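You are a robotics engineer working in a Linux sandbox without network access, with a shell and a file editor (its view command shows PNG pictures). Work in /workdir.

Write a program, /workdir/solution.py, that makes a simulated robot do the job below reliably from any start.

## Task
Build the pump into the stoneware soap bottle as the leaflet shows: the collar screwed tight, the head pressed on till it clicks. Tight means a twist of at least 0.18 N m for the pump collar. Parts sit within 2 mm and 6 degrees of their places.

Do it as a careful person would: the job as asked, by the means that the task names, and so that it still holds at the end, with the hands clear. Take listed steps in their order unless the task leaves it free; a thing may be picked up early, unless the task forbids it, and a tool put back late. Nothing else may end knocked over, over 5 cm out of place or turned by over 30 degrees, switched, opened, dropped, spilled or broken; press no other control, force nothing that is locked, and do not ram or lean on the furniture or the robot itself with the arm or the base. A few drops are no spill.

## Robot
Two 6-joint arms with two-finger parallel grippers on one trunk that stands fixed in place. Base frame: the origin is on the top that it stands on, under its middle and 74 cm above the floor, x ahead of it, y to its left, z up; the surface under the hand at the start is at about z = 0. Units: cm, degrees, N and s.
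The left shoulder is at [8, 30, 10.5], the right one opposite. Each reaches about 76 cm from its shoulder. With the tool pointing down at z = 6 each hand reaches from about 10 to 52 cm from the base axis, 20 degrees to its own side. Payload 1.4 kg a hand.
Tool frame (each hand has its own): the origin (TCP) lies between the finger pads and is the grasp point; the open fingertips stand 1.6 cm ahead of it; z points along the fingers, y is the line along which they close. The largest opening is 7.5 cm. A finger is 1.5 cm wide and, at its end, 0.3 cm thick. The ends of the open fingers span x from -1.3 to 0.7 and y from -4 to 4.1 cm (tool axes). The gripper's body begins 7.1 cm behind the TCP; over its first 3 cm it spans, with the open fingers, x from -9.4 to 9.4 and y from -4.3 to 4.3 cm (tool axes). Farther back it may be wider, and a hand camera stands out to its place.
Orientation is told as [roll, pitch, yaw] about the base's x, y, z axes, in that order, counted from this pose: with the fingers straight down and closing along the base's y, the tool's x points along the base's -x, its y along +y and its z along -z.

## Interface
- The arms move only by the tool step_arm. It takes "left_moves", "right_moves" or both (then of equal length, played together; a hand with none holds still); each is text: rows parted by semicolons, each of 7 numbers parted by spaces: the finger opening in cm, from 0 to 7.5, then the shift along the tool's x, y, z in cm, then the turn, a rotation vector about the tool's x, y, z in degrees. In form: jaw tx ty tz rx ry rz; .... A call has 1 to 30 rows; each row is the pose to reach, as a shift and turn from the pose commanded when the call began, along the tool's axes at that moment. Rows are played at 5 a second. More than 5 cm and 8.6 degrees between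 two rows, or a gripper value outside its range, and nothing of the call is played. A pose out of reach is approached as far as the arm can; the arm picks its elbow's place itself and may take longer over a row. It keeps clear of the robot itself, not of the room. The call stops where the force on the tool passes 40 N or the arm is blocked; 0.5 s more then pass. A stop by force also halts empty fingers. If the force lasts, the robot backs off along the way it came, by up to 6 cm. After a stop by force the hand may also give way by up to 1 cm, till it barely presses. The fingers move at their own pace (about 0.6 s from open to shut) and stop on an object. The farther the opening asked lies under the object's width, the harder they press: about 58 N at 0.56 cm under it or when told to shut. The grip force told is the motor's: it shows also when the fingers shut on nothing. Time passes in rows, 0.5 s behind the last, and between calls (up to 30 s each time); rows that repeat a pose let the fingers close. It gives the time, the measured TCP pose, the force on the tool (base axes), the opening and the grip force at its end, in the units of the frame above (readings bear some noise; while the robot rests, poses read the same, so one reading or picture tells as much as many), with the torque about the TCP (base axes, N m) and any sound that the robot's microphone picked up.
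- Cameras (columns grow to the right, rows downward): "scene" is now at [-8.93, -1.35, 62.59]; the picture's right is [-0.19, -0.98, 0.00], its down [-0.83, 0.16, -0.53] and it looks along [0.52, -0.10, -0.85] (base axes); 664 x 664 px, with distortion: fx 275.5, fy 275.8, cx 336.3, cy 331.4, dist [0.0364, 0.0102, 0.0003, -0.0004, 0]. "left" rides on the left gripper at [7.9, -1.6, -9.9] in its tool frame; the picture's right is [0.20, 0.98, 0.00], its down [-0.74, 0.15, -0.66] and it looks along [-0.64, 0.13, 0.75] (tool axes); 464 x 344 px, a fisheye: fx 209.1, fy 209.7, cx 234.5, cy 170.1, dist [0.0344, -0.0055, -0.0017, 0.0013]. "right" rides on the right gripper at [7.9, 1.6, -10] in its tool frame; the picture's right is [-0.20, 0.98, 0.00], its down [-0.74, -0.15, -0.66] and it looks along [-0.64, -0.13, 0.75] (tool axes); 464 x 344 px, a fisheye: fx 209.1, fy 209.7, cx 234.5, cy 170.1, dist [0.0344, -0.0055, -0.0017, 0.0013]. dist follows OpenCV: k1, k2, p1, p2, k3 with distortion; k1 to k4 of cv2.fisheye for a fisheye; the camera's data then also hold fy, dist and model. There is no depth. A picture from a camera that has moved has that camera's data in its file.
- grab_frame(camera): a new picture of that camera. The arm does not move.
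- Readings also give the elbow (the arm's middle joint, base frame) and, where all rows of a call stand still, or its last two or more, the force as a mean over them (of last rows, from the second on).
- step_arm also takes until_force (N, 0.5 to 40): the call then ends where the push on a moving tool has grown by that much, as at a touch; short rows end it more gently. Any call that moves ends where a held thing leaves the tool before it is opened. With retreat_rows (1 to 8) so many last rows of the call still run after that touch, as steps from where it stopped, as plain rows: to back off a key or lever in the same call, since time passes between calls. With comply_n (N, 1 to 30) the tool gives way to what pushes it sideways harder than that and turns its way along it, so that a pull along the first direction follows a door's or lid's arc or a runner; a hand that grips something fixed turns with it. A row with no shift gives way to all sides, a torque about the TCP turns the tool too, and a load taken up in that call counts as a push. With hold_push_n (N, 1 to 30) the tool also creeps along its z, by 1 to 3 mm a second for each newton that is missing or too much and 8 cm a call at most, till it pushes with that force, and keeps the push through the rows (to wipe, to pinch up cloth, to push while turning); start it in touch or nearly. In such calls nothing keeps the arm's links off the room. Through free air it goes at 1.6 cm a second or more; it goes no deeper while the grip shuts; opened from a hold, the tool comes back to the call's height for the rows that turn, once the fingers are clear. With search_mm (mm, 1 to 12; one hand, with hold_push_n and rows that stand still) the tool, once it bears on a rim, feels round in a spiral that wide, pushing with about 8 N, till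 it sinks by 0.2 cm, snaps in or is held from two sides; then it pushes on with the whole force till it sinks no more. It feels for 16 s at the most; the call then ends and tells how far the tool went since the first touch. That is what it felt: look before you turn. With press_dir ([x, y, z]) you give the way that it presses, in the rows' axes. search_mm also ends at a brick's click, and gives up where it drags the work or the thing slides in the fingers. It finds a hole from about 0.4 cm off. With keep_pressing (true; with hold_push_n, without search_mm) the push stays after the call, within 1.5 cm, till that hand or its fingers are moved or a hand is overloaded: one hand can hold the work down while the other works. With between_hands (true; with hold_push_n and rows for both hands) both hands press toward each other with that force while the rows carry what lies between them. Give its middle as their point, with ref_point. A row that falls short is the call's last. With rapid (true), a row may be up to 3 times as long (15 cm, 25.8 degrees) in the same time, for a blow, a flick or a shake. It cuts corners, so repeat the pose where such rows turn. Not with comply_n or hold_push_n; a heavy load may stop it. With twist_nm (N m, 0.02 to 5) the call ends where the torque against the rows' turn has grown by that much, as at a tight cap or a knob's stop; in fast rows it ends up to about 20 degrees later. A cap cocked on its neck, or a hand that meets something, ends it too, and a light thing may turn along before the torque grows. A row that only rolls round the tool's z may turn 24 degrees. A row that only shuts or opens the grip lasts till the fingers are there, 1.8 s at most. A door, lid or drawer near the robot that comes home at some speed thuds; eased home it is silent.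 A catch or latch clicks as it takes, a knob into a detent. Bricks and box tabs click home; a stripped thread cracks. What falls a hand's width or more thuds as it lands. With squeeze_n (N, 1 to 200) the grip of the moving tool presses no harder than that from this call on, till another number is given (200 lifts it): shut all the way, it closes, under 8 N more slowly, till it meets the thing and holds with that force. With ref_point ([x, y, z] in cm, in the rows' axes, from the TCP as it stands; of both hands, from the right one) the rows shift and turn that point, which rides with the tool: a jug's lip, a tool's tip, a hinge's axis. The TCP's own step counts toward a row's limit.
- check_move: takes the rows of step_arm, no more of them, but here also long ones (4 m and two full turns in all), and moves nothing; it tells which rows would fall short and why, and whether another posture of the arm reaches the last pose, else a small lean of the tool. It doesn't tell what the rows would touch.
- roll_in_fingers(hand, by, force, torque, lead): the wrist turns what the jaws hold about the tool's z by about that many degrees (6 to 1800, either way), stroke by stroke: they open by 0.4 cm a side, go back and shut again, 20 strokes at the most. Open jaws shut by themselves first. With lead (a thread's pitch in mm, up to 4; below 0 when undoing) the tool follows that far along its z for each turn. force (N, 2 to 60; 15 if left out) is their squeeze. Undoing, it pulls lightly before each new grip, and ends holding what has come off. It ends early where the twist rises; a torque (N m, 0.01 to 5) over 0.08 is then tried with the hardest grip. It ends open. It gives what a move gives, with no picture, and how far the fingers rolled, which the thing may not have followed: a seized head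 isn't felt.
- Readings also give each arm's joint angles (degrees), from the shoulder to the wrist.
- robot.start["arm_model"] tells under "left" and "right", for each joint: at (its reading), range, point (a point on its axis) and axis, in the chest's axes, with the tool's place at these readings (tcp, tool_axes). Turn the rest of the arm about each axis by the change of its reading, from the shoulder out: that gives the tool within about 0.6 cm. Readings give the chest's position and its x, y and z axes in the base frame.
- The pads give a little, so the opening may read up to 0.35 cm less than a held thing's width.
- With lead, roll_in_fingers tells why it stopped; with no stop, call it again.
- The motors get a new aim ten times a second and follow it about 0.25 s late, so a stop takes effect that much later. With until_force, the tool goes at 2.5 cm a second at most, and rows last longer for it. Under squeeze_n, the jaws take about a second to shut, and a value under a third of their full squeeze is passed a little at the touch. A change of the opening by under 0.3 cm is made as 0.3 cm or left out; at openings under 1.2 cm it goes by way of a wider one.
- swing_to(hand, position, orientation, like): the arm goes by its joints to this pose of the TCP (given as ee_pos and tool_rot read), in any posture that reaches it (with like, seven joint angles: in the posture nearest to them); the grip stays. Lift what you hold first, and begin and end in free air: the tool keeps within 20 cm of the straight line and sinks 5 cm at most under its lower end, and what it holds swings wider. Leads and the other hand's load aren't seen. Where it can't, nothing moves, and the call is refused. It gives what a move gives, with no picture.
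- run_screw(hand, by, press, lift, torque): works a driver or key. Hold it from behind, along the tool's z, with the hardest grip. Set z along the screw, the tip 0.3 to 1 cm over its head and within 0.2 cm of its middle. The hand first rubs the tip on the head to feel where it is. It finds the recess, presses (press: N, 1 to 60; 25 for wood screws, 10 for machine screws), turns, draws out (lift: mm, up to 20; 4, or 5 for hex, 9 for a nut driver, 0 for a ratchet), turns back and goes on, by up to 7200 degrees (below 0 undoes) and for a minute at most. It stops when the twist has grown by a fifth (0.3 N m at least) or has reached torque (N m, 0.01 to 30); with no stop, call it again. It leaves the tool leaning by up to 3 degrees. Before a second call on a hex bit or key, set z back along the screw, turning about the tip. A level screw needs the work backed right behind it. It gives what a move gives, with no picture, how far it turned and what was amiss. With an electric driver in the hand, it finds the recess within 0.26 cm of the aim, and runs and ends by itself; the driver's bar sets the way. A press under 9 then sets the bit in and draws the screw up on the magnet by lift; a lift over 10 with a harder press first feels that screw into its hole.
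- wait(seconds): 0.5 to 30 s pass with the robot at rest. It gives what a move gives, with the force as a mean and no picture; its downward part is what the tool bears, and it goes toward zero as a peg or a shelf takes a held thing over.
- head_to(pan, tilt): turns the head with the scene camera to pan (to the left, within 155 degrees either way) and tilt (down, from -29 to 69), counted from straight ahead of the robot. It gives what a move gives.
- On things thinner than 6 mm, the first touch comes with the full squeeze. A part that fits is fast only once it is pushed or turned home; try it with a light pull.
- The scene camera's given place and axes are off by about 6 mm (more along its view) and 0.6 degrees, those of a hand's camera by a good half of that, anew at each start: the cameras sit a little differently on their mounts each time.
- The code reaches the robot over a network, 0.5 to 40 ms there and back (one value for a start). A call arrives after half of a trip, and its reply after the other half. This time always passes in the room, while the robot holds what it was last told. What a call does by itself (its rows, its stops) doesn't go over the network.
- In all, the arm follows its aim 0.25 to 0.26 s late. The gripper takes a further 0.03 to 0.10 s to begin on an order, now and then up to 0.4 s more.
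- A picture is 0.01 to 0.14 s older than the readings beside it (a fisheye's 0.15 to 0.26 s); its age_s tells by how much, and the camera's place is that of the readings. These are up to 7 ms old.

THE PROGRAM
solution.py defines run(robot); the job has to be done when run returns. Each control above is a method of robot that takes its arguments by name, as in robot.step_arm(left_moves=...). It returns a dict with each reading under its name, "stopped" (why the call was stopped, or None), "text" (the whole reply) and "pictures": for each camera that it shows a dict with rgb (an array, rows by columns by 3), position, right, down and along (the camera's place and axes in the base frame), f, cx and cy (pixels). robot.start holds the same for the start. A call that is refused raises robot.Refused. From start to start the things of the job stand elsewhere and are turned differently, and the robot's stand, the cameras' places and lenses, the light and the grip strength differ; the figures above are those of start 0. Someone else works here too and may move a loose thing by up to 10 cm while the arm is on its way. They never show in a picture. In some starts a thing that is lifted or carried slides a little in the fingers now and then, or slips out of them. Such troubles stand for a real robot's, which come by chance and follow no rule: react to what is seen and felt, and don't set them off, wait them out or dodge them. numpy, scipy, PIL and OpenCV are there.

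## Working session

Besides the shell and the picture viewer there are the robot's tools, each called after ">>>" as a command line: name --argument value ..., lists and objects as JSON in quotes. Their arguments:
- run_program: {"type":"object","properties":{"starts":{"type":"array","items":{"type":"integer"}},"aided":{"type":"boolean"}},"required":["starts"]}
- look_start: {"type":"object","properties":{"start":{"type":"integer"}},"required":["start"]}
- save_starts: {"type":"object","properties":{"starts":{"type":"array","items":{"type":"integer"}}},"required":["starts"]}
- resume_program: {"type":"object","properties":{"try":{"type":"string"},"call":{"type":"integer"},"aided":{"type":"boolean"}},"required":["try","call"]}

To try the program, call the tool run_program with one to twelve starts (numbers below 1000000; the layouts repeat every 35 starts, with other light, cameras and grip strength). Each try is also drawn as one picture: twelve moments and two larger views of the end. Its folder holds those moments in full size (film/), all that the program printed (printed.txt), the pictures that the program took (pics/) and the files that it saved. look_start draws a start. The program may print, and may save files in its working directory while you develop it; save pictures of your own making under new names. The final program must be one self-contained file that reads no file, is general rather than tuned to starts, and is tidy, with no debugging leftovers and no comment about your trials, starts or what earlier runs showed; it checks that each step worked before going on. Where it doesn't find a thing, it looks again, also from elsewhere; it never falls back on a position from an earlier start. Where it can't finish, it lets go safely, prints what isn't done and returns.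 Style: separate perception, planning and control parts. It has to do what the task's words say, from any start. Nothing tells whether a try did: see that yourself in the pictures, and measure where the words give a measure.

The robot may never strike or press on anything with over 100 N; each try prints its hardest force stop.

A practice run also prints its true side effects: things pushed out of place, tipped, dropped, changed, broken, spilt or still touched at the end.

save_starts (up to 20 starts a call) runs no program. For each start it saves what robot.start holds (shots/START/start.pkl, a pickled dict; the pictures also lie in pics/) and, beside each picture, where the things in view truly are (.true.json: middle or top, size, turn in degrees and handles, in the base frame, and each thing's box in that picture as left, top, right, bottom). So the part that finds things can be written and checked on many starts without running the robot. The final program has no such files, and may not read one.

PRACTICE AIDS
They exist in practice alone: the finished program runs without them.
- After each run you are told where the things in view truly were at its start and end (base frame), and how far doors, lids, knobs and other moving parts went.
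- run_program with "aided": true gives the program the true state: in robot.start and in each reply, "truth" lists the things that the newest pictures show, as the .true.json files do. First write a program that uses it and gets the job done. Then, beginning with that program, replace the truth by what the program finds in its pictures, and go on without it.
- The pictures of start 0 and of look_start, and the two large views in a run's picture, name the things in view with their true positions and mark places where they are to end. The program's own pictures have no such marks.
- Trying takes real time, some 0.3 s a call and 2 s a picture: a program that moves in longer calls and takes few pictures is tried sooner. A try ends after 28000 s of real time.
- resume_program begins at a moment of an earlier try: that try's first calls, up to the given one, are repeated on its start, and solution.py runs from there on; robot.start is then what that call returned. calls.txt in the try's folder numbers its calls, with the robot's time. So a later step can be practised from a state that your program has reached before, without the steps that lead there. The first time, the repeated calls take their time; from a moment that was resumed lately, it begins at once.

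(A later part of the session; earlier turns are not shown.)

```bash
cd /workdir; cat src/60_work.py
```

```text
# ======================================================================================
# CONTROL 2: getting about, taking parts and putting them in
# ======================================================================================


def note(*words):
    pass


class Mover:
    """Takes the hands from place to place."""

    def __init__(self, link, eyes, finder):
        self.link, self.arms, self.eyes, self.finder = link, link.arms, eyes, finder
        self.room, self.things = eyes.room, eyes.room.things
        self.planner = Planner(self.room, self.arms)
        self.watcher = None

    def other(self, arm):
        return self.arms[OTHER[arm.hand]]

    def posture(self, arm, tool, margin=-2):
        q = self.planner.joints(arm.hand, tool, margin)
        if q is None:
            raise Trouble(f"the {arm.hand} arm does not reach")
        return q

    def _drive(self, arm, goal, need):
        """Follows a route with this much room, if there is one; tells whether the arm arrived."""
        if not self.room.steadied and self.finder.bottle_has_moved():
            raise Trouble("the bottle has been moved")
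        if not arm.counted:
            arm.recount()
        route = self.planner.route(arm.hand, goal, need) if self.planner.clearance(arm.hand, goal) > 0.3 else None
        return bool(route) and arm.follow(route, pace=2.8 if arm.held else 3.5, hold=2)

    def travel(self, arm, goal):
        for need in (2.0, 2.0, 1.2, 0.6):
            if self._drive(arm, goal, need):
                return
            note("no way", arm.hand, need, self.planner.clearance(arm.hand, goal), self.planner.clearance(arm.hand, arm.angles))
            if not self.room.steadied:
                self.park(self.other(arm))
        raise Trouble(f"the {arm.hand} arm finds no way")

    def park(self, arm):
        rest = self.planner.rest(arm.hand)
        if arm is self.watcher:
            self.watcher = None
        return np.abs(arm.angles - rest).max() < 3 or self._drive(arm, rest, 2.0) or self._drive(arm, rest, 0.8)

    def make_room(self, arm, tools, gap):
        """Parks the other arm if it is near any of these poses."""
        figures = [arm.figure(self.posture(arm, tool), gap) for tool in tools]
        if min(spheres_apart(figure.spheres, self.other(arm).standing.spheres) for figure in figures) < 6:
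            self.park(self.other(arm))

    def withdraw(self, arm):
        """Takes a hand straight out of a tight place: upwards, or backwards where that is roomier."""
        def roominess(way):
            postures = [self.planner.joints(arm.hand, shifted(arm.tool, way * far), -2) for far in (0.7, 1.5, 3)]
            return sum(-9 if q is None else min(1, self.planner.clearance(arm.hand, q)) for q in postures)

        for _ in range(5):
            if self.planner.clearance(arm.hand, arm.angles) > 1.2:
                return
            way = UP if arm.held else max((UP, -arm.tool[:3, 2]), key=roominess)
            if not arm.line(shifted(arm.tool, way * 3)):
                return

    def look_at(self, arm, points, distances, elevations, skip=(), earlier=()):
        """A picture that has some points in plain view, from another side than the earlier ones; or None."""
        target, screens = points.mean(0), [self.other(arm).standing, *self.room.obstacles(skip)]

        def cost(spot):
            q, eye = spot
            turn = min([60] + [angle_between(eye - target, picture.eye - target) for picture in earlier])
            return sweep(q - arm.angles) - 200 * self.planner.view(arm.hand, q, points, screens).mean() - 1.5 * turn

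        spots = self.planner.lookouts(arm.hand, target, distances, elevations, 2.0, 16)
        if not spots:
            return None
        self.travel(arm, min(spots, key=cost)[0])
        return self.eyes.look(arm.hand)

    def post(self, arm, target, tall, tools):
        """Sends the other hand to where its camera sees the target from the side while arm takes these poses."""
        other, self.watcher = self.other(arm), None
        goal = self.planner.post(other.hand, target, tall, [arm.figure(self.posture(arm, tool)) for tool in tools])
        if goal is None:
            self.park(other)
        else:
            if self.planner.clearance(other.hand, goal) < 2:
                self.park(arm)
            self.travel(other, goal)
            other.relax()
            self.watcher = other

    def pictures(self, arm):
        self.link.call("wait", seconds=0.5)
        return [self.eyes.look(each.hand) for each in (self.watcher, arm) if each]


class Handler(Mover):
    """Takes parts, passes them from hand to hand and sets them down."""

    GRIP_GAUGE = np.diag(1 / np.array([0.1, 0.1, 0.09, 2, 2, 2]))

    def __init__(self, link, eyes, finder):
        super().__init__(link, eyes, finder)
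        self.grasps = Grasps(self.planner)

    def shut_on(self, arm, name, pinch, squeeze=None):
        arm.fingers(pinch.jaw, squeeze or pinch.squeeze, 8)
        if abs(arm.gap - pinch.width) > 0.45:
            arm.fingers(pinch.width + 1.3, 200)
            raise Missed(f"the fingers did not get hold of the {name}")

    def examine(self, thing):
        """Looks at a loose part from close by till it is clear how it lies."""
        points, pictures = apply(thing.pose, thing.kind.shell), []
        arm = self.arms["left" if points[:, 1].mean() > 0 else "right"]
        self.park(self.other(arm))
        near = 10.5 + thing.kind.radius * 0.7
        for _ in range(4):
            picture = (self.look_at(arm, points, (near, near + 4), (35, 75), [thing], pictures)
                       or self.look_at(arm, points, (near + 4, near + 14), (30, 90), [thing], pictures))
            if picture is None:
                return
            pictures.append(picture)
            sure = self.finder.confirm(thing, pictures)
            if sure is None:
                raise Lost(f"the {thing.kind.name} is not where it was seen", pictures)
            if sure:
                return

    def grip(self, step):
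        """Shuts a hand on a part where it lies; gives that arm and its way."""
        thing = self.things[step.name]
        self.link.sounds.clear()
        self.examine(thing)
        way = self.grasps.way(step, thing)
        if way is None:
            raise Lost(f"no hand can get at the {step.name}")
        note("way", step, way)
        arm = self.arms[way.hand]
        self.make_room(arm, [thing.pose @ way.hold], way.opening)
        arm.fingers(way.opening, 200)
        self.travel(arm, self.posture(arm, shifted(thing.pose @ way.hold, UP * way.rise)))
        for _ in range(3):
            picture = self.eyes.look(arm.hand)
            if not self.finder.refine(thing, picture):
                raise Lost(f"the {step.name} is not where it was seen", [picture])
            tool = thing.pose @ way.hold
            if np.linalg.norm(arm.miss(shifted(tool, UP * way.rise), PAD)[:2]) < 0.45:
                break
            arm.line(shifted(tool, UP * way.rise))
        arm.line(shifted(tool, UP * 0.35))
        arm.settle(tool, PAD, self.GRIP_GAUGE)
        if way.pinch.overhang < 0.1:
            arm.dip(0.3)
            arm.relax()
        note("before grip", step, arm, tool)
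        self.shut_on(arm, step.name, way.pinch)
        note("gripped", step, arm, tool)
        arm.hold(thing, way.pinch)
        return arm, way

    def take(self, step):
        arm, way = self.grip(step)
        thing, lying = arm.held, arm.held.pose
        arm.line(shifted(arm.tool, UP * (way.rise + 1)))
        self.withdraw(arm)
        if arm.gap < way.pinch.jaw + 0.12:
            self.eyes.sight(arm, [self.eyes.look(arm.hand)], True)
            if thing.support < 0.3:
                arm.release().pose = lying
                arm.fingers(way.opening, 200)
                raise Missed(f"the {step.name} has not come up with the fingers")
        return arm

    def sight(self, arm, unsure=False):
        self.eyes.sight(arm, self.pictures(arm), unsure)

    def hand_over(self, giver, step):
        """Passes the held part to the other hand, which grips it from its other end."""
        taker, thing, self.watcher = self.other(giver), giver.held, None
        self.sight(giver, True)
        plan = self.grasps.handover(step, giver.hand, giver.pinch, inverse(thing.seat))
        if plan is None:
            self.set_down(giver)
            raise Trouble(f"the {step.name} can't be passed to the other hand")
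        note("handover", plan.cost, plan.place[:3, 3])
        self.make_room(giver, [plan.place @ inverse(thing.seat)], giver.gap)
        self.travel(giver, self.posture(giver, plan.place @ inverse(thing.seat)))
        taker.fingers(plan.pinch.width + 1.2, 200)
        self.travel(taker, self.posture(taker, backed(thing.pose @ plan.hold, 4)))
        self.watcher = taker
        for distance in (2.2, 0, 0):
            self.sight(giver, distance > 0)
            tool = backed(thing.pose @ plan.hold, distance)
            if np.linalg.norm(difference(tool, taker.tool)[:3]) > 0.6:
                taker.line(tool)
            taker.settle(tool, PAD, self.GRIP_GAUGE / (1 + distance / 2))
        note("before grip", step, taker, tool)
        self.shut_on(taker, step.name, plan.pinch)
        note("gripped", step, taker, tool)
        taker.hold(giver.release(), plan.pinch)
        giver.fingers(giver.pinch.width + 0.9, rows=4)
        giver.line(backed(giver.tool, 4))
        self.watcher = giver
        self.sight(taker, True)
        return taker

    def set_down(self, arm):
        """Puts the held part on a free spot of the board."""
        tool = self.grasps.setting_down(arm.hand, arm.held)
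        if tool is None:
            raise Trouble(f"there is no place to put the {arm.held.kind.name}")
        self.make_room(arm, [tool], arm.gap)
        self.travel(arm, self.posture(arm, shifted(tool, UP * 3)))
        arm.line(shifted(tool, UP * 0.3))
        arm.dip(0.45)
        arm.release()
        arm.relax()
        arm.fingers(arm.pinch.width + 1, rows=4)
        arm.line(shifted(arm.tool, UP * 4))

    def ready(self, arm, step):
        """The hand that holds the part well for putting it in, after handovers if need be."""
        for _ in range(3):
            if arm.pinch in step.pinches and self.grasps.fitting(arm.hand, step, inverse(arm.held.seat))[0] < np.inf:
                return arm
            arm = self.hand_over(arm, step)
        self.set_down(arm)
        raise Trouble(f"the {step.name} is held too awkwardly")


class Fitter(Handler):
    """Puts held parts into the bottle."""

    def mouth(self, step):
        guide = self.things[step.guide]
        return apply(guide.pose, UP * guide.kind.shell[:, 2].max())

    def height(self, thing):
        return apply(inverse(self.things["bottle"].pose), thing.position)[2]

    def off_centre(self, thing, step):
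        return np.linalg.norm((thing.position - self.mouth(step))[:2])

    def goal(self, arm, step, height, spin=None):
        """The tool's pose that has the held part in line with its guide, at this height."""
        bottle, mouth = self.things["bottle"], self.mouth(step)
        turn = rot_between(arm.held.axis, bottle.axis) @ arm.held.pose[:3, :3] if spin is None else rot_z(spin)
        return pose(mouth + bottle.axis * (height - (mouth - bottle.position) @ bottle.axis), turn) @ inverse(arm.held.seat)

    def sight_over_bottle(self, arm, unsure=False):
        self.sight(arm, unsure)
        bottle = self.things["bottle"]
        if bottle.points > 60 and bottle.support < 0.2:
            raise BottleLost("the bottle is not where it was")

    def line_up(self, arm, step, gate, hover=0.0, aim=(0, 0, 0), unsure=False):
        """Brings the held part into a gate. With hover, a dip by that much will centre it."""
        height, centre, tolerance = gate
        for attempt in range(7):
            self.sight_over_bottle(arm, unsure and not attempt)
            point = apply(arm.held.seat, UP * centre)
            arc = arm.rates(apply(arm.tool, point))[:, 1]
            goal = shifted(self.goal(arm, step, height), arc[:3] * hover / arc[2] + aim)
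            gauge = arm.gauge(tolerance, 0.25 if hover else max(0.13, 1.5 * tolerance), 1.5 if hover else 2.0)
            note("gate", step, arm, goal, -arm.miss(goal, point)[:3])
            if excess(gauge @ arm.miss(goal, point)).max() < 1 + attempt / 10:
                return
            self.posture(arm, goal, 0)
            arm.settle(goal, point, gauge / 0.9, 6)
        if np.linalg.norm(arm.miss(goal, point)[:3]) > 0.3 + tolerance:
            raise Trouble(f"the {step.name} can't be lined up with the bottle")

    def enter(self, arm, step):
        """Dips the part into a tight opening. Where it rests on the rim instead, it is lifted and aimed anew."""
        rim, depth = step.rim[0], 0.8 if step.kind is SPRING else 0.55
        arm.line(self.goal(arm, step, rim + HOVER + 0.1))
        for attempt in range(6):
            aim = rot_z(137.5 * attempt)[:, 0] * 0.06 * np.sqrt(max(0, attempt - 1))
            self.line_up(arm, step, step.rim, HOVER, aim)
            arm.dip(self.height(arm.held) - rim + depth)
            if step.kind is HEAD:
                arm.press(PUSH * 8)
            self.sight_over_bottle(arm)
            note("dipped", step, arm, self.height(arm.held) - rim)
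            if self.height(arm.held) < rim - depth + 0.3 and self.off_centre(arm.held, step) < 0.5:
                return
            if step.kind is HEAD:
                arm.relax()
            arm.dip(self.height(arm.held) - rim - HOVER)
        raise Trouble(f"the {step.name} does not go in")

    def bring(self, arm, step):
        """Carries the held part to the bottle and into its opening, while the other hand watches."""
        _, spin = self.grasps.fitting(arm.hand, step, inverse(arm.held.seat))
        high = step.gates[0][0]
        self.post(arm, self.mouth(step), 2 * step.kind.radius,
                  [self.goal(arm, step, z, spin) for z in (high + 2, step.release, (high + step.release) / 2)])
        if self.watcher and not self.eyes.measure_bottle(self.eyes.look(self.watcher.hand)):
            raise BottleLost("the bottle is not where it was")
        self.travel(arm, self.posture(arm, self.goal(arm, step, high + 1.5, spin)))
        self.sight_over_bottle(arm, True)
        if step.kind is not BALL and angle_between(arm.held.axis, UP) > 15:
            raise Trouble(f"the {step.name} has tipped in the fingers")
        for height in (high, step.release + 0.7):
            self.posture(arm, self.goal(arm, step, height), 1)
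        for gate in step.gates:
            if not arm.line(self.goal(arm, step, gate[0] + 0.1)):
                raise Trouble(f"the {step.name} can't be brought over the bottle")
            self.line_up(arm, step, gate)
        if step.rim:
            self.enter(arm, step)

    def on_stem(self, thing):
        """Whether this is the head and has begun to go on. It must not be lifted then, or the bottle would come along."""
        step = STEPS[-1]
        return (thing.kind is HEAD and self.off_centre(thing, step) < 0.35
                and self.height(thing) < step.rim[0] - 0.2 and angle_between(thing.axis, UP) < 12)

    def press_home(self, arm, step):
        """Presses harder and harder till the part clicks."""
        arm.fingers(0, 45)
        for _ in range(12):
            if {"snap", "click"} & set(self.link.sounds) or self.height(arm.held) < step.seat - 0.4:
                break
            if not arm.press(PUSH * 3.5):
                break
            note("pressed", arm.force, self.height(arm.held))
        arm.relax()
        arm.relax()

    def let_go(self, arm):
        arm.release()
        arm.fingers(arm.pinch.width + 1, 200, 4)
        arm.line(shifted(arm.tool, UP * 3.5))

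    def put_in(self, step, arm):
        """Puts a part in and lets go of it; arm holds it already, or is None. Gives the arm that did it."""
        if self.on_stem(self.things[step.name]):
            arm, _ = self.grip(step)
        else:
            arm = self.ready(arm or self.take(step), step)
            self.bring(arm, step)
        if step.kind is HEAD:
            self.press_home(arm, step)
        elif self.height(arm.held) > step.release + 0.25:
            arm.dip(self.height(arm.held) - step.release)
        self.let_go(arm)
        return arm

    def look_at_seat(self, arm, step):
        part = self.things[step.name]
        across, tilt = (0.15, 3) if step.kind is GASKET else (0.05, 2.5)
        for sink in (0.2, 0.8):
            pictures = self.pictures(arm)
            if self.eyes.measure_built(part, pictures, sink, tilt, across):
                break
            part.seat = part.home
        else:
            entering = shifted(part.pose, UP * (step.rim[0] - step.seat - 0.3 if step.rim else 0.3))
            at = None if step.kind is BARREL else self.finder.askew(part, entering, self.mouth(step), pictures)
            if at is None:
                raise Lost(f"the {step.name} is not to be seen in its place")
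            part.pose = at
            part.home = part.seat
        off, rise = np.linalg.norm(part.seat[:2, 3]), part.seat[2, 3] - step.seat
        note("seat", step, off, rise, angle_between(part.seat[:3, 2], UP))
        if off > 0.3 + across or rise > 0.2 or angle_between(part.seat[:3, 2], UP) > 6:
            raise Trouble(f"the {step.name} does not sit in its place")

    def look_inside(self, arm, step):
        if "thud" in self.link.sounds:
            self.link.sounds.clear()
            raise Lost(f"the {step.name} was heard to fall")
        for viewer in (arm, self.other(arm), arm):
            picture = self.look_at(viewer, self.mouth(step)[None], (8.5, 14), (85, 90), [self.things["barrel"]])
            if picture:
                self.eyes.measure(self.eyes.assembly(), [picture])
                lodged = self.finder.lodged_spring(picture) if step.kind is SPRING else None
                if lodged is not None:
                    self.things[step.name].pose = lodged
                    raise Trouble("the spring has lodged in the barrel's mouth")
                if self.finder.is_inside(step.kind, picture):
                    return
            self.park(viewer)
        raise Lost(f"the {step.name} is not to be seen in the barrel")


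class Screwer(Fitter):
    """Screws the collar down."""

    LEFT_OVER = 70  # degrees of thread that are left for the hand that tightens
    TWIST = 0.42  # N m, well over what counts as tight, since the readings are rough

    def swivel(self, arm, start, angle, **options):
        """Turns the tool on about the bottle's axis till it is at this angle from start, anticlockwise
        from above. With the collar in its fingers it follows the thread."""
        foot, turn = self.things["bottle"].position, difference(arm.tool, start)[5]
        lead = UP * THREAD_PITCH / 360 * (arm.jaw == 0)
        return arm.follow([self.posture(arm, shifted(turned(start, rot_z(each), foot), lead * each))
                           for each in np.linspace(turn, angle, int(abs(angle - turn) / 6.5) + 2)[1:]], 3, **options)

    def collar_grip(self, step, plan, turn=0.0):
        return pose(self.things[step.name].position) @ step.pinch.hold(plan.spin - turn, plan.lean)

    def thread_left(self, arm, step):
        """By how many degrees the collar has still to turn, going by its height."""
        collar = self.things[step.name]
        if not self.eyes.measure_built(collar, self.pictures(arm), 0.15, 1):
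            raise Trouble("the collar is not to be seen on the bottle")
        note("stroke", step, arm, self.height(collar))
        return (self.height(collar) - COLLAR_TIGHT) / THREAD_PITCH * 360

    def grip_collar(self, arm, step, plan):
        tool = self.collar_grip(step, plan)
        if np.abs(difference(tool, arm.tool)).max() > 0.6:
            arm.line(tool)
        arm.settle(tool, PAD, np.diag(1 / np.array([0.1, 0.1, 0.2, 1.5, 1.5, 5])), 5)
        self.shut_on(arm, step.name, step.pinch, 40)
        return arm.tool

    def swing_back(self, arm, step, plan):
        turn = wrap(heading(self.collar_grip(step, plan)[:3, 1]) - heading(arm.tool[:3, 1]))
        self.swivel(arm, arm.tool, turn)

    def run_down(self, step):
        """Turns the collar nearly home in long strokes, bearing down on it to keep the bottle still."""
        plan = self.grasps.spinning(step)
        if plan is None:
            return
        arm, opening = self.arms[plan.hand], step.pinch.width + 1.2
        self.post(arm, self.things[step.name].position + UP, 2,
                  [shifted(self.collar_grip(step, plan, share * plan.angle), UP * rise)
                   for share, rise in ((0, 4), (0, 0), (0.25, 0), (0.75, 0), (1, 0), (1, 4), (0.5, 0))])
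        arm.fingers(opening, 200)
        self.travel(arm, self.posture(arm, shifted(self.collar_grip(step, plan), UP * 3.5)))
        lefts = [self.thread_left(arm, step)]
        while lefts[-1] > self.LEFT_OVER + 25 and (len(lefts) < 6 or lefts[-6] - lefts[-1] > 1.5 * plan.angle):
            start, angle = self.grip_collar(arm, step, plan), min(plan.angle, lefts[-1] - self.LEFT_OVER)
            arm.press(PUSH * 14)
            self.swivel(arm, start, -angle, wrench=PUSH * 14)
            arm.relax()
            arm.fingers(opening)
            self.swing_back(arm, step, plan)
            lefts.append(self.thread_left(arm, step))
        arm.line(shifted(arm.tool, UP * 3.5))

    def twist(self, arm):
        """The torque on a hand about the bottle's axis."""
        lever = (arm.position - self.things["bottle"].position) / 100
        return arm.moment[2] + np.cross(lever, arm.force)[2]

    def steady(self, holder, tool):
        """Takes hold of the bottle's body."""
        bottle = self.things["bottle"]
        offset = tool[:3, 3] - bottle.position
        holder.fingers(7.5, 200)
        self.travel(holder, self.posture(holder, backed(tool, 5)))
        for distance in (2.5, 0):
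            self.eyes.measure(self.eyes.assembly(), self.pictures(holder))
            tool = pose(bottle.position + offset, tool[:3, :3])
            holder.line(backed(tool, distance))
        holder.settle(tool, PAD, self.GRIP_GAUGE / 1.5)
        self.shut_on(holder, "bottle", BODY_PINCH)
        self.room.steadied = holder

    def unsteady(self):
        holder, self.room.steadied = self.room.steadied, None
        holder.relax()
        holder.fingers(7.5, 200, 4)
        holder.line(backed(holder.tool, 5))

    def twist_stroke(self, arm, holder, start, longest):
        """Turns the collar step by step, both arms braced for the torque; tells whether it got tight."""
        braced = turn = firm = twist = 0
        while turn < longest:
            turn = -difference(arm.tool, start)[5] + (3 if twist < 0.12 else 1)
            self.swivel(arm, start, -turn, wrench=np.eye(6)[5] * -braced, hold=2)
            twist = self.twist(arm)
            note("tighten", turn, twist, self.twist(holder), arm, holder, start)
            firm += min(twist, -self.twist(holder)) > 0.7 * self.TWIST
            if twist >= self.TWIST or firm > 7:
                return True
            if twist > max(0.12, braced):
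                holder.press(np.eye(6)[5] * (twist - braced), 1)
                braced = twist
        return False

    def tighten(self, step):
        """Turns the collar tight with one hand while the other holds the bottle."""
        plan, hold = self.grasps.tightening(step) or (None, None)
        if plan is None:
            raise Trouble("the hands can't get at the bottle and the collar together")
        arm, opening = self.arms[plan.hand], step.pinch.width + 1.2
        holder, self.watcher = self.other(arm), None
        note("tightening", plan, hold)
        self.park(holder)
        arm.fingers(opening, 200)
        self.travel(arm, self.posture(arm, backed(self.collar_grip(step, plan), 4)))
        self.watcher = arm
        self.steady(holder, hold)
        self.watcher = holder
        left, tight = self.thread_left(arm, step), False
        for _ in range(int((max(left, 0) + 200) / plan.angle) + 1):
            tight = self.twist_stroke(arm, holder, self.grip_collar(arm, step, plan), plan.angle)
            for _ in range(2):
                arm.relax()
                holder.relax()
            arm.fingers(opening)
            if tight:
                break
            self.swing_back(arm, step, plan)
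            self.thread_left(arm, step)
        arm.line(backed(arm.tool, 4))
        self.unsteady()
        if not tight:
            raise Trouble("the collar does not get tight")
        return arm

    def screw(self, step):
        self.run_down(step)
        arm = self.tighten(step)
        if self.thread_left(arm, step) > 200:
            raise Trouble("the collar has stuck before it is home")
```

```bash
cd /workdir; cat src/70_job.py src/36_finder.py
```

```text
# ======================================================================================
# THE JOB: the leaflet's steps in their order, each checked and tried again if it failed
# ======================================================================================


class Job:
    ATTEMPTS = 15
    HEAD_TURNS = [(0, 58), (15, 50), (-15, 50), (0, 66)]

    def __init__(self, robot):
        self.link = Link(robot)
        self.arms, self.eyes = self.link.arms, Eyes(self.link)
        self.room = self.finder = self.worker = None
        self.to_do = [step.name for step in STEPS]
        self.released = None  # the step's part and its arm, once it has been let go over the bottle

    def _scene_pictures(self):
        """The first picture of the scene camera, then new ones with the head turned."""
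        yield self.link.robot.start["pictures"]["scene"]
        for pan, tilt in self.HEAD_TURNS:
            self.link.call("head_to", pan=pan, tilt=tilt)
            yield self.link.call("grab_frame", camera="scene")["pictures"]["scene"]

    def get_bearings(self):
        """Finds the board, the leaflet and the bottle."""
        for data in self._scene_pictures():
            picture = Picture(data)
            picture.screens = [arm.standing for arm in self.arms.values()]
            board = self.eyes.find_board(picture)
            if board:
                self.room = self.eyes.room = Room(board)
                self.finder, picture = Finder(self.eyes), self.eyes.develop("scene", data)
                self.finder.find_leaflet(picture)
                if self.finder.find_bottle(picture):
                    self.worker = Screwer(self.link, self.eyes, self.finder)
                    return
        raise Trouble("the board with the bottle is not to be seen")

    def _insist(self, move, *arguments):
        """Tries a move again if the bottle was moved meanwhile; tells whether it was made."""
        for _ in range(2):
            try:
                move(*arguments)
                return True
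            except Slipped:
                raise
            except Trouble as trouble:
                print(trouble)
        return False

    def park(self):
        for arm in self.arms.values():
            self._insist(self.worker.park, arm)

    def survey(self, arm):
        """Pictures of a hand's side of the table from several directions."""
        pictures = [self.eyes.look(arm.hand) for q in survey_postures(self.worker.planner, arm.hand, 3)
                    if self._insist(self.worker.travel, arm, q)]
        self._insist(self.worker.park, arm)
        return pictures

    def take_stock(self, pictures):
        """Finds the parts in these pictures. The gasket and the ball are first taken to be on their pegs."""
        things = self.room.things
        for name in self.to_do:
            things.pop(name, None)
        for kind in PEG_SEATS:
            self.room.expect_on_peg(kind)
        for kind in LOOKS:
            if kind.name not in things:
                self.finder.find(kind, pictures)

    def prepare(self):
        """Learns how the arms differ from their readings, and where the parts are."""
        for hand, arm in self.arms.items():
            self.eyes.learn_fingers(self.eyes.develop(hand, self.link.robot.start["pictures"][hand]))
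            arm.recount()
        self.park()
        for hand, arm in self.arms.items():
            self.eyes.learn_fingers(self.eyes.look(hand))
            arm.fingers(1.4)
            self.eyes.learn_fingers(self.eyes.look(hand))
        self.take_stock([self.eyes.look("scene")])
        pictures = [picture for arm in self.arms.values() for picture in self.survey(arm)]
        self.take_stock([self.eyes.look("scene"), *pictures])

    def search(self, step, pictures):
        """Looks for a part with the scene camera, then with each hand's, and last in the bottle or on its peg."""
        self.park()
        pictures = [self.eyes.look("scene"), *pictures]
        for arm in (None, *self.arms.values()):
            pictures += self.survey(arm) if arm else []
            if self.finder.find(step.kind, pictures):
                return
        self.finder.letdowns.clear()
        if self.released:
            self.room.things[step.name], arm = self.released
            self.check(step, arm)
        elif step.kind in PEG_SEATS:
            self.room.expect_on_peg(step.kind)
        else:
            raise Lost(f"the {step.name} is not to be found")

    def holding(self):
        return next((arm for arm in self.arms.values() if arm.held), None)

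    def check(self, step, arm):
        """Makes sure that a part which was let go over the bottle sits in its place."""
        part, bottle = self.room.things[step.name], self.room.things["bottle"]
        self.released = part, arm
        part.ride(bottle)
        seat = pose(UP * step.seat, rot_between(part.seat[:3, 2], UP) @ part.seat[:3, :3])
        part.home, part.seat, part.play = seat, seat, spread([0.05, 0.05, 0.04], [0.3, 0.3, 0])
        self.room.built.append(step.name)
        try:
            if step.kind in (BALL, SPRING):
                self.worker.look_inside(arm, step)
            else:
                self.worker.look_at_seat(arm, step)
        except Trouble:
            self.room.built.remove(step.name)
            raise

    def free_hands(self):
        for arm in sorted(self.arms.values(), key=lambda arm: arm is self.room.steadied):
            arm.relax()
            if arm.held and self.worker.on_stem(arm.held):
                arm.release()
            if arm.held is None and arm.jaw < 0.5:
                arm.fingers(arm.gap + 1.2, 200, 4)
            self.worker.withdraw(arm)
        self.room.steadied = None

    def recover(self, step, trouble):
        """Gets the hands clear after a trouble, and forgets what has turned out wrong."""
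        self.free_hands()
        part, letdowns = self.room.things.get(step.name), self.finder.letdowns
        if isinstance(trouble, BottleLost):
            self.park()
            self.finder.bottle_has_moved()
        elif part is None or self.holding() or step.name in self.room.built:
            return
        elif isinstance(trouble, Slipped):
            if self.worker.off_centre(part, step) < 1.2:
                self.check(step, trouble.arm)
            else:
                del self.room.things[step.name]
        elif isinstance(trouble, (Lost, Missed)):
            letdowns.append(apply(part.pose, part.kind.middle))
            if isinstance(trouble, Lost) or len(letdowns) > 1:
                del self.room.things[step.name]

    def build(self, step):
        trouble, disproofs, self.released, self.finder.letdowns = None, [], None, []
        for _ in range(self.ATTEMPTS):
            try:
                if trouble:
                    self.recover(step, trouble)
                if step.name not in self.room.things:
                    self.search(step, disproofs)
                if step.name not in self.room.built:
                    self.check(step, self.worker.put_in(step, self.holding()))
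                if step.kind is COLLAR:
                    self.worker.screw(step)
                self.to_do.remove(step.name)
                return
            except Trouble as error:
                print(error)
                trouble = error
                disproofs = disproofs[-2:] + error.pictures if isinstance(error, Lost) else []
        raise Trouble(f"the {step.name} could not be fitted")

    def clear_away(self):
        """Puts down what is still held and takes the hands away."""
        try:
            self.free_hands()
            if self.holding():
                self._insist(self.worker.set_down, self.holding())
        except Slipped as trouble:
            print(trouble)
        self.park()

    def run(self):
        try:
            self.get_bearings()
            self.prepare()
            for step in STEPS:
                self.build(step)
        except Trouble as trouble:
            print(trouble)
        if self.worker:
            self.clear_away()
        print("Not done: " + ", ".join(self.to_do) if self.to_do else "The pump is built.")


def run(robot):
    Job(robot).run()


# ======================================================================================
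# PERCEPTION 3: finding loose things by their colour and silhouette
# ======================================================================================

# A colour is a mean and a deviation of (blueness, greenness, log brightness), counted from the board's.
WHITE = (-0.21, 0.03, 0.08), (0.06, 0.02, 0.35)
GREY = (-0.16, 0.01, -0.3), (0.09, 0.025, 0.5)
BLUE = (0.85, 0.1, -0.8), (0.3, 0.06, 0.4)
BRASS = (-1.0, 0.24, -0.5), (0.35, 0.08, 0.55)
BLACK = (-0.2, 0, -1.6), (0.3, 0.05, 0.45)
BOARD_COLOURS = [((0, 0, 0), (0.035, 0.012, 0.15)), ((0.02, 0, -0.4), (0.06, 0.025, 0.35))]
TABLE_COLOURS = [((0, 0, 0), (0.055, 0.015, 0.13)), ((-0.14, 0.03, -0.4), (0.12, 0.03, 0.3))]
TABLE_TONE = np.array([-0.54, 0.08, 0])
BRINK_COLOUR = (-0.2, 0.03, -0.2), (0.2, 0.03, 0.4)

# tilts: how the thing may lie; discs: its dark holes and even faces, as (height, radius, facing up or down, is a hole)
Looks = namedtuple("Looks", "colour cell tilts discs", defaults=[()])
LOOKS = {BOTTLE: Looks(WHITE, 0.45, [0]), BARREL: Looks(WHITE, 0.2, [87, 180]),
         COLLAR: Looks(BRASS, 0.18, [0, 25, 90, 180], [(2.93, 0.56, 1, True), (0, 1.5, -1, True)]),
         HEAD: Looks(BRASS, 0.16, [0, 35, 75, 180], [(0, 0.5, -1, True), (2.2, 1.05, 1, False)]),
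         PISTON: Looks(BLUE, 0.13, [0, 94, 180]), GASKET: Looks(BLACK, 0.1, [0, 25]),
         BALL: Looks(GREY, 0.1, [0]), SPRING: Looks(GREY, 0.13, [0, 90])}


def tone(rgb):
    red, green, blue = np.moveaxis(np.log(rgb + 8), -1, 0)
    return np.stack([blue - red, green - (red + blue) / 2, (red + green + blue) / 3], -1)


def likelihood(tones, colour):
    mean, deviation = np.array(colour)
    return (1 + (((tones - mean) / deviation) ** 2).sum(-1) / 8) ** -5.5 / deviation.prod()


def skin(kind, spacing):
    """Points just under a thing's surface, about so far apart."""
    axes = [np.arange(low, high, spacing / 2.5) for low, high in zip(kind.shell.min(0) - 0.1, kind.shell.max(0) + 0.1)]
    points = np.stack(np.meshgrid(*axes), -1).reshape(-1, 3)
    depth = -Thing(kind, np.eye(4)).distance(points)
    points = points[(depth > 0.2 * spacing) & (depth < 0.62 * spacing)]
    return points[np.unique((points / spacing).round(), axis=0, return_index=True)[1]].astype(np.float32)


class Window:
    """A small square of a picture, facing its camera, with each cell's evidence for a kind of thing."""

    def __init__(self, backdrop, kind, middle):
        picture = backdrop.picture
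        self.picture, self.eye, self.cell, self.discs = picture, picture.eye, LOOKS[kind].cell, LOOKS[kind].discs
        self.distance = np.linalg.norm(middle - picture.eye)
        self.axes = rot_between(UP, middle - picture.eye)
        self.half = int((1.3 * kind.radius + 1.7) / self.cell)
        steps = np.arange(-self.half, self.half + 1) * self.cell
        points = middle + steps[:, None, None] * self.axes[:, 0] + steps[:, None] * self.axes[:, 1]
        self.evidence = backdrop.evidence(points.reshape(-1, 3), kind)
        self.sharpness = min(1.0, picture.focal[0] / self.distance / 10)
        self.weight = self.sharpness * self.cell ** 2

    def _cells(self, points):
        local = (points - self.eye.astype(np.float32)) @ self.axes.astype(np.float32)
        cells = local[..., :2] * (self.distance / self.cell / local[..., 2:]) + (self.half + 0.5)
        return np.clip(cells, 0, 2 * self.half).astype(int) @ [2 * self.half + 1, 1]

    def silhouettes(self, points):
        """For each set of points, the cells that they cover."""
        covered = np.zeros((len(points), len(self.evidence)), np.float32)
        covered[np.arange(len(points))[:, None], self._cells(points)] = 1
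        return covered

    def _brightness(self, points):
        return tone(self.picture.sample(self.picture.project(points)))[..., 2]

    def scores(self, points, origins, turns):
        """For each way to lie, how well it has its colour in its silhouette and its discs in their places."""
        scores = self.silhouettes(points) @ self.evidence * self.weight
        spokes = CIRCLE[::2] @ turns.transpose(0, 2, 1)
        for height, radius, side, hole in self.discs:
            middles = (origins + height * turns[:, :, 2])[:, None]
            core, inner, rim = (self._brightness(middles + r * spokes) for r in (0.3 * radius, 0.7 * radius, radius + 0.2))
            evidence = self.evidence[self._cells(middles + (radius + 0.2) * hole * spokes)]
            if hole:
                shown = soft(rim - inner - 0.3, 0.25) * (evidence > 0)
            else:
                even = soft(0.06 - np.abs(inner + np.roll(inner, 6, 1) - core - np.roll(core, 6, 1)), 0.03)
                shown = even * soft(np.abs(rim - inner) - 0.08, 0.08) * soft(0.12 - np.abs(inner - core), 0.05)
            facing = side * (unit(self.eye - middles[:, 0]) * turns[:, :, 2]).sum(1)
            scores += 3 * self.sharpness ** 2 * np.clip(4 * facing - 0.8, 0, 1) * ((shown - 0.35) * (evidence != 0)).mean(1)
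        return scores

    def overlap(self, points):
        """How much of one silhouette has the colour, and how much differs, in it and round it."""
        inside = self.silhouettes(points[None])[0]
        size = 2 * int(0.7 / self.cell) + 1
        round_it = cv2.dilate(inside.reshape(2 * self.half + 1, -1), np.ones((size, size))).ravel() - inside
        found, missing = np.maximum(self.evidence, 0), np.maximum(-self.evidence, 0)
        return self.weight * np.array([inside @ found, inside @ missing + round_it @ found, inside.sum()])


def local_median(values, mask, width):
    """The median of the masked values round each cell of a map; where there are none, the median of all."""
    levels = np.linspace(*np.percentile(values[mask], [0.5, 99.5]), 17)
    step = levels[1] - levels[0] + 1e-6
    above = np.clip((values[..., None] - levels) / step + 0.5, 0, 1).astype(np.float32) - 0.5
    votes = cv2.GaussianBlur(above * mask[..., None], (0, 0), width) + 0.03 * above[mask].mean(0)
    crossing = np.clip(votes[..., :-1] / (votes[..., :-1] - votes[..., 1:] + 1e-9), 0, 1)
    return levels[0] + step * crossing.sum(-1)


class Backdrop:
    """The bare board and table as one picture shows them, under its uneven light."""

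    LOW, HIGH, SPACING = np.array([-28.0, -38.0]), np.array([24.0, 38.0]), 0.8

    def __init__(self, room, picture, fallback):
        self.room, self.picture = room, picture
        self.points = self.grid(room, self.SPACING, 0)
        self.tones = tone(picture.sample(picture.project(self.points)))
        self.usual = [np.median(self.tones[mask], 0) if mask.sum() > 100 or fallback is None else fallback.usual[i]
                      for i, mask in enumerate(self._bare())]
        gain = np.clip(TABLE_TONE[0] / (self.usual[1] - self.usual[0])[0], 0.7, 1.6)
< truncated lines 322-400 >
....letdowns = []  # places where the thing now wanted was not got
        self.random = np.random.default_rng(0)

    def backdrop(self, picture):
        if picture.backdrop is None:
            fallback = self.latest.get(picture.camera, self.latest.get("scene"))
            picture.backdrop = self.latest[picture.camera] = Backdrop(self.room, picture, fallback)
        return picture.backdrop

    def find_leaflet(self, picture):
        """The line where the leaflet stands on the table, behind the board."""
        x, y = np.meshgrid(np.arange(15.5, 30, 0.15), np.arange(-16, 16.1, 1.0))
        points = apply(self.room.board.pose, np.stack([x, y, 0 * x], -1))
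        tones = self.backdrop(picture).tones_at(points)
        paper = np.sign(likelihood(tones, GREY) - likelihood(tones - TABLE_TONE, TABLE_COLOURS[0])) * picture.sees(points)
        lines = [(foot, turn, x - foot + y * np.tan(turn * RAD))
                 for foot in np.arange(16.5, 27, 0.15) for turn in np.arange(-12, 12.1, 1.0)]
        foot, turn, _ = max(lines, key=lambda line: (paper * np.sign(line[2]) * (np.abs(line[2]) < 1.2)).sum())
        self.room.leaflet = self.room.board.pose @ pose([foot - 0.4, 0, 0], rot_z(turn) @ rot_y(20))

    def _resting(self, kind, turns, places):
        """A thing so turned, with its centre over these places, lowered on to what is under it:
        its skins, its origins, and by how far its weight misses its support."""
        centre = self.skins[kind].mean(0)
        points = (self.skins[kind] - centre) @ turns.transpose(0, 2, 1).astype(np.float32)
        points[..., :2] += places[:, None].astype(np.float32)
        gaps = points[..., 2] - self.room.floor(points).astype(np.float32)
        lift = 0.25 * LOOKS[kind].cell - gaps.min(1)
        points[..., 2] += lift[:, None]
        ways = CIRCLE[::3, :2].astype(np.float32)
        props = (points - points.mean(1, keepdims=True))[..., :2] @ ways.T - 5 * np.maximum(gaps + lift[:, None] - 0.15, 0)[..., None]
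        return points, np.column_stack([places, lift]) - turns @ centre, np.maximum(-props.max(1).min(1), 0)

    def matches(self, kind, place, pictures):
        """The ways in which a thing could lie near a place, by how well they fill its colour in the pictures."""
        middle = np.r_[place[:2], self.room.floor(place) + (5 if kind is BOTTLE else 1)]
        windows = [Window(self.backdrop(picture), kind, middle) for picture in pictures]
        tilts, seeds = LOOKS[kind].tilts, []
        for tilt, yaw, spin in itertools.product(tilts, range(0, 360, 30), (90, 270)):
            lying = 0 < tilt < 180
            if kind is HEAD and (lying or spin == 90) or spin == 90 and (lying or yaw < 60):
                seeds.append((0, rot_z(yaw) @ rot_y(tilt) @ rot_z(spin), middle[:2]))
        for scatter, keep in ((1, 36), (0.8, 24), (0.7, 16), (0.6, 12), (0.5, 9), (0.35, 7), (0.25, 5), (0.15, 5), (0.1, 5)):
            noise = self.random.normal(size=(len(seeds), max(16, 150 // len(seeds)), 5)) * scatter
            noise *= self.random.uniform(size=noise.shape) < 0.7
            noise[:, 0] = 0
            twists = noise[..., :3].reshape(-1, 3) * [1, 1, 1.3] * (len(tilts) > 1) * min(14, 35 / kind.radius)
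            turns = Rotation.from_rotvec(twists, degrees=True).as_matrix() @ np.repeat([s[1] for s in seeds], noise.shape[1], 0)
            places = np.repeat([s[2] for s in seeds], noise.shape[1], 0) + noise[..., 3:].reshape(-1, 2) * (0.5 + kind.radius / 8)
            points, origins, toppling = self._resting(kind, turns, places)
            scores = sum(window.scores(points, origins, turns) for window in windows)
            scores = (scores - np.abs(scores) * 0.25 * np.tanh(2 * toppling)).reshape(noise.shape[:2])
            best = scores.argmax(1) + np.arange(len(seeds)) * noise.shape[1]
            best = best[np.argsort(-scores.max(1))]
            best = best[np.argsort(repeats(kind, turns[best]), kind="stable")][:keep]
            seeds = [(scores.flat[i], turns[i], places[i]) for i in best]
        return [Match(scores.flat[i], self._fit(windows, points[i]), pose(origins[i], turns[i])) for i in best]

    @staticmethod
    def _fit(windows, points):
        found, wrong, whole = sum(window.overlap(points) for window in windows)
        return found / (found + wrong + 0.15 * whole)

    def _credit(self, points):
        """Less than 1 near places that have been a letdown."""
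        return 0.75 ** sum(np.linalg.norm((points - place)[..., :2], axis=-1) < 1.8 for place in self.letdowns)

    def _places(self, kind, pictures, count=3):
        """The likeliest places for a thing, each with the pictures that show it best."""
        spacing = 0.8 if kind is BOTTLE else 0.35
        points = Backdrop.grid(self.room, spacing, {BOTTLE: 4.5, GASKET: 0.2}.get(kind, 0.8))
        total, weights = np.zeros((2, *points.shape[:2]))
        shares = []
        for picture in pictures:
            evidence = self.backdrop(picture).evidence(points.reshape(-1, 3), kind).reshape(total.shape)
            sharp = picture.focal[0] * picture.eye[2] / ((points - picture.eye) ** 2).sum(-1)
            total += evidence * sharp
            weights += np.abs(evidence) * sharp
            shares.append(cv2.blur(np.abs(evidence) * sharp, (7, 7)))
        mean = np.maximum(total / (weights + 1.5), 0).astype(np.float32)
        mean = cv2.GaussianBlur(mean, (0, 0), min(kind.radius / 2.2, 2.2 if kind is BOTTLE else 1.5) / spacing)
        mean *= self._credit(points)
        for _ in range(count):
            peak = np.unravel_index(mean.argmax(), mean.shape)
            if mean[peak] < 0.03:
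                return
            best = np.argsort([-share[peak] for share in shares])[:3]
            yield points[peak], [pictures[i] for i in best if shares[i][peak] > 0.5]
            mean[np.linalg.norm((points - points[peak])[..., :2], axis=-1) < max(2, kind.radius)] = 0

    def find(self, kind, pictures):
        """Looks for a thing all over these pictures; tells whether it was found."""
        best = Match(0, 0, None)
        rival = {COLLAR: HEAD, HEAD: COLLAR}.get(kind)
        for place, views in self._places(kind, pictures):
            match = self.matches(kind, place, views)[0] if views else best
            match = match._replace(fit=match.fit * self._credit(place))
            if match.fit > max(0.33, best.fit):
                if rival is None or rival.name in self.room.things or self.matches(rival, place, views)[0].score < match.score:
                    best = match
            if best.fit > 0.6:
                break
        note("found", kind.name, best)
        if best.pose is not None:
            self.room.things.setdefault(kind.name, Thing(kind, best.pose)).pose = best.pose
        return best.pose is not None

    def _skin(self, thing):
        return apply(thing.pose, self.skins[thing.kind]).astype(np.float32)

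    def fill(self, thing, pictures):
        """How much of a thing's silhouette has its colour, and how much of it was seen at all."""
        points = self._skin(thing)
        windows = [Window(self.backdrop(picture), thing.kind, points.mean(0)) for picture in pictures]
        evidence = np.concatenate([window.evidence[window.silhouettes(points[None])[0] > 0] for window in windows])
        return np.maximum(evidence, 0).sum() / (np.abs(evidence).sum() + 1), np.abs(evidence).mean()

    @staticmethod
    def _glitters(ball, picture):
        """Whether the ball's place has the speckled grey of mirroring steel."""
        tones = tone(picture.sample(picture.project(facing_grid(picture, ball.position, [1, 0.1, 0], 6))))
        speckle = np.abs(tones[..., 2] - cv2.GaussianBlur(tones[..., 2], (0, 0), 2.5))
        return np.median(speckle) > 0.04 and np.percentile(tones[..., 0], 15) > -0.22

    def is_there(self, thing, picture):
        fill, seen = self.fill(thing, [picture])
        note("fill", thing.kind.name, fill, seen)
        return fill > 0.4 or seen < 0.25 or (self._glitters(thing, picture) if thing.kind is BALL else thing.support > 0.6)

    def _hover(self, kind, at):
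        """How far a thing would be over the board or the table."""
        shell = apply(at, kind.shell)
        return (shell[:, 2] - self.room.floor(shell)).min()

    def is_perched(self, thing):
        return self._hover(thing.kind, thing.pose) > 0.6

    def _ground(self, thing):
        """Has a thing rest on what is under it, squarely if it nearly does; sets its covariance for a fit."""
        kind, middle = thing.kind, apply(thing.pose, thing.kind.middle)
        lying = kind in (SPRING, COLLAR) and abs(thing.axis[2]) < 0.7
        axis = thing.axis * ([1, 1, 0] if lying else UP)
        square = turned(thing.pose, rot_between(thing.axis, axis), middle)
        square = shifted(square, -UP * self._hover(kind, square))
        foot = apply(square, kind.shell)
        foot = foot[foot[:, 2] < foot[:, 2].min() + 0.05]
        if (angle_between(thing.axis, axis) < (25 if kind in (SPRING, PISTON) else 7)
                and np.mean(foot[:, 2] - self.room.floor(foot) < 0.06) > 0.6):
            thing.pose, doubt = square, spread([0.15, 0.15, 0.03], [0.7, 0.7, 5])
        else:
            thing.pose = shifted(thing.pose, -UP * self._hover(kind, thing.pose))
            doubt = spread([0.15, 0.15, 0.08], min(6, 14 / kind.radius))
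        lever = np.hstack([np.eye(6, 3), twists_about(np.eye(3), middle[None], thing.position)])
        thing.cov = lever @ doubt @ lever.T

    def confirm(self, thing, pictures):
        """Finds out from close pictures how exactly a thing lies. Tells whether that is beyond
        doubt; None if the thing is not there."""
        if self.is_perched(thing):
            thing.cov = spread([0.15, 0.15, 0.04], 1.5)
            return thing.carrier is not None or self.refine(thing, pictures[-1]) or None
        matches = self.matches(thing.kind, self._skin(thing).mean(0), pictures)
        if matches[0].fit < 0.3:
            return None
        tried = []
        for match, repeated in zip(matches, repeats(thing.kind, np.array([match.pose[:3, :3] for match in matches]))):
            if repeated or match.score < 0.8 * matches[0].score:
                continue
            trial, views = Thing(thing.kind, match.pose), [copy.copy(picture) for picture in pictures]
            for reaches in ((5, 3, 2), (3, 2))[:2 * (thing.kind is not BALL)]:
                self._ground(trial)
                fit([trial], views, reaches, self.room.obstacles([thing]))
            tried.append((3 * match.score / matches[0].score + trial.support, trial))
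            note("rival", thing.kind.name, match, trial)
        tried.sort(key=lambda pair: -pair[0])
        thing.pose = tried[0][1].pose
        self._ground(thing)
        standing = abs(thing.axis[2]) > 0.999
        if thing.kind is not BALL:
            self.eyes.measure([thing], pictures, (3, 2, 2))
        clear = len(tried) == 1 or tried[0][0] > tried[1][0] + 0.2 / len(pictures)
        doubtful = thing.kind in (COLLAR, HEAD) and thing.support < 0.5
        return clear and len(pictures) > int(not standing) + int(doubtful)

    def refine(self, thing, picture):
        """A last look at a thing whose pose is known well; tells whether it is still there."""
        if thing.kind is not BALL:
            thing.cov = thing.cov + spread(0.04, 0.3)
            self.eyes.measure([thing], [picture], (4, 3, 2))
        return self.is_there(thing, picture)

    def is_inside(self, kind, picture):
        """Whether a picture from above shows the ball or the spring in the barrel. The empty throat
        is black; the ball shows grey inside a black ring, which the spring then covers."""
        bottle = self.room.things["bottle"].pose

        def brightness(middle, radius, share=50):
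            return np.percentile(picture.sample(picture.project(apply(bottle, middle + radius * CIRCLE))).mean(-1), share)

        core = brightness(UP * 7.6, 0.25)
        ring = min(brightness(np.array([x, y, 7.6]), radius, 65) for radius in (0.58, 0.63, 0.68)
                   for x, y in itertools.product(np.arange(-0.2, 0.21, 0.05), repeat=2))
        note("inside", kind, ring / core, core / brightness(UP * 11.79, 0.95))
        return core > 0.15 * brightness(UP * 11.79, 0.95) if kind is BALL else ring > core

    def lodged_spring(self, picture):
        """The pose of a spring that leans out of the barrel and so darkens its rim, seen from above; or None."""
        mouth = apply(self.room.things["barrel"].pose, UP * 10.79)
        rim = picture.sample(picture.project(mouth + 0.95 * CIRCLE)).mean(-1)
        dark = (rim < 0.7 * np.median(rim)) & picture.sees(mouth + 0.95 * CIRCLE, 0.03)
        lean = unit(dark @ CIRCLE)
        return pose(mouth - 0.12 * UP - 0.36 * lean, rot_between(UP, UP + 0.87 * lean)) if dark.sum() > 2 else None

    def askew(self, part, upright, mouth, pictures):
        """The pose of a part that has tipped about a mouth from this upright pose, and stuck there; or None."""
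        best = None
        for tilt, way in itertools.product((15, 30, 45), CIRCLE[::3]):
            trial = Thing(part.kind, turned(upright, rot(way * tilt), mouth), spread(0.25, 7))
            fit([trial], [copy.copy(picture) for picture in pictures], (10, 4, 2), self.room.obstacles([part]))
            if trial.points > 60 and (best is None or trial.support > best.support):
                best = trial
        note("askew", best and best.support)
        return best.pose if best and best.support > 0.55 else None

    def _outlined_bottle(self, picture, doubt, reaches):
        """A copy of the bottle, fitted to its edges in a picture."""
        bottle = self.room.things["bottle"]
        trial = Thing(BOTTLE, pose([*bottle.position[:2], self.room.floor(bottle.position)]), spread([doubt, doubt, 0.01], 0.1))
        fit([trial], [copy.copy(picture)], reaches, self.room.obstacles([bottle]))
        trial.support *= trial.points > 25
        return trial

    def find_bottle(self, picture, least=0.4):
        """Looks for the bottle all over a picture; tells whether that much of its outline was found."""
        if not self.find(BOTTLE, [picture]):
            return False
        trial = self._outlined_bottle(picture, 0.7, (8, 3, 2))
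        self.room.things["bottle"].pose = trial.pose
        return trial.support > least

    def bottle_has_moved(self):
        """Looks at the bottle with the scene camera, and follows it if someone has moved it."""
        bottle, picture = self.room.things["bottle"], self.eyes.look("scene")
        before, support = bottle.pose, self._outlined_bottle(picture, 0.15, (2, 2)).support
        if (support < 0.6 and self.find_bottle(picture, max(0.55, support + 0.15))
                and np.linalg.norm(bottle.position - before[:3, 3]) > 0.8):
            return True
        bottle.pose = before
        return False
```

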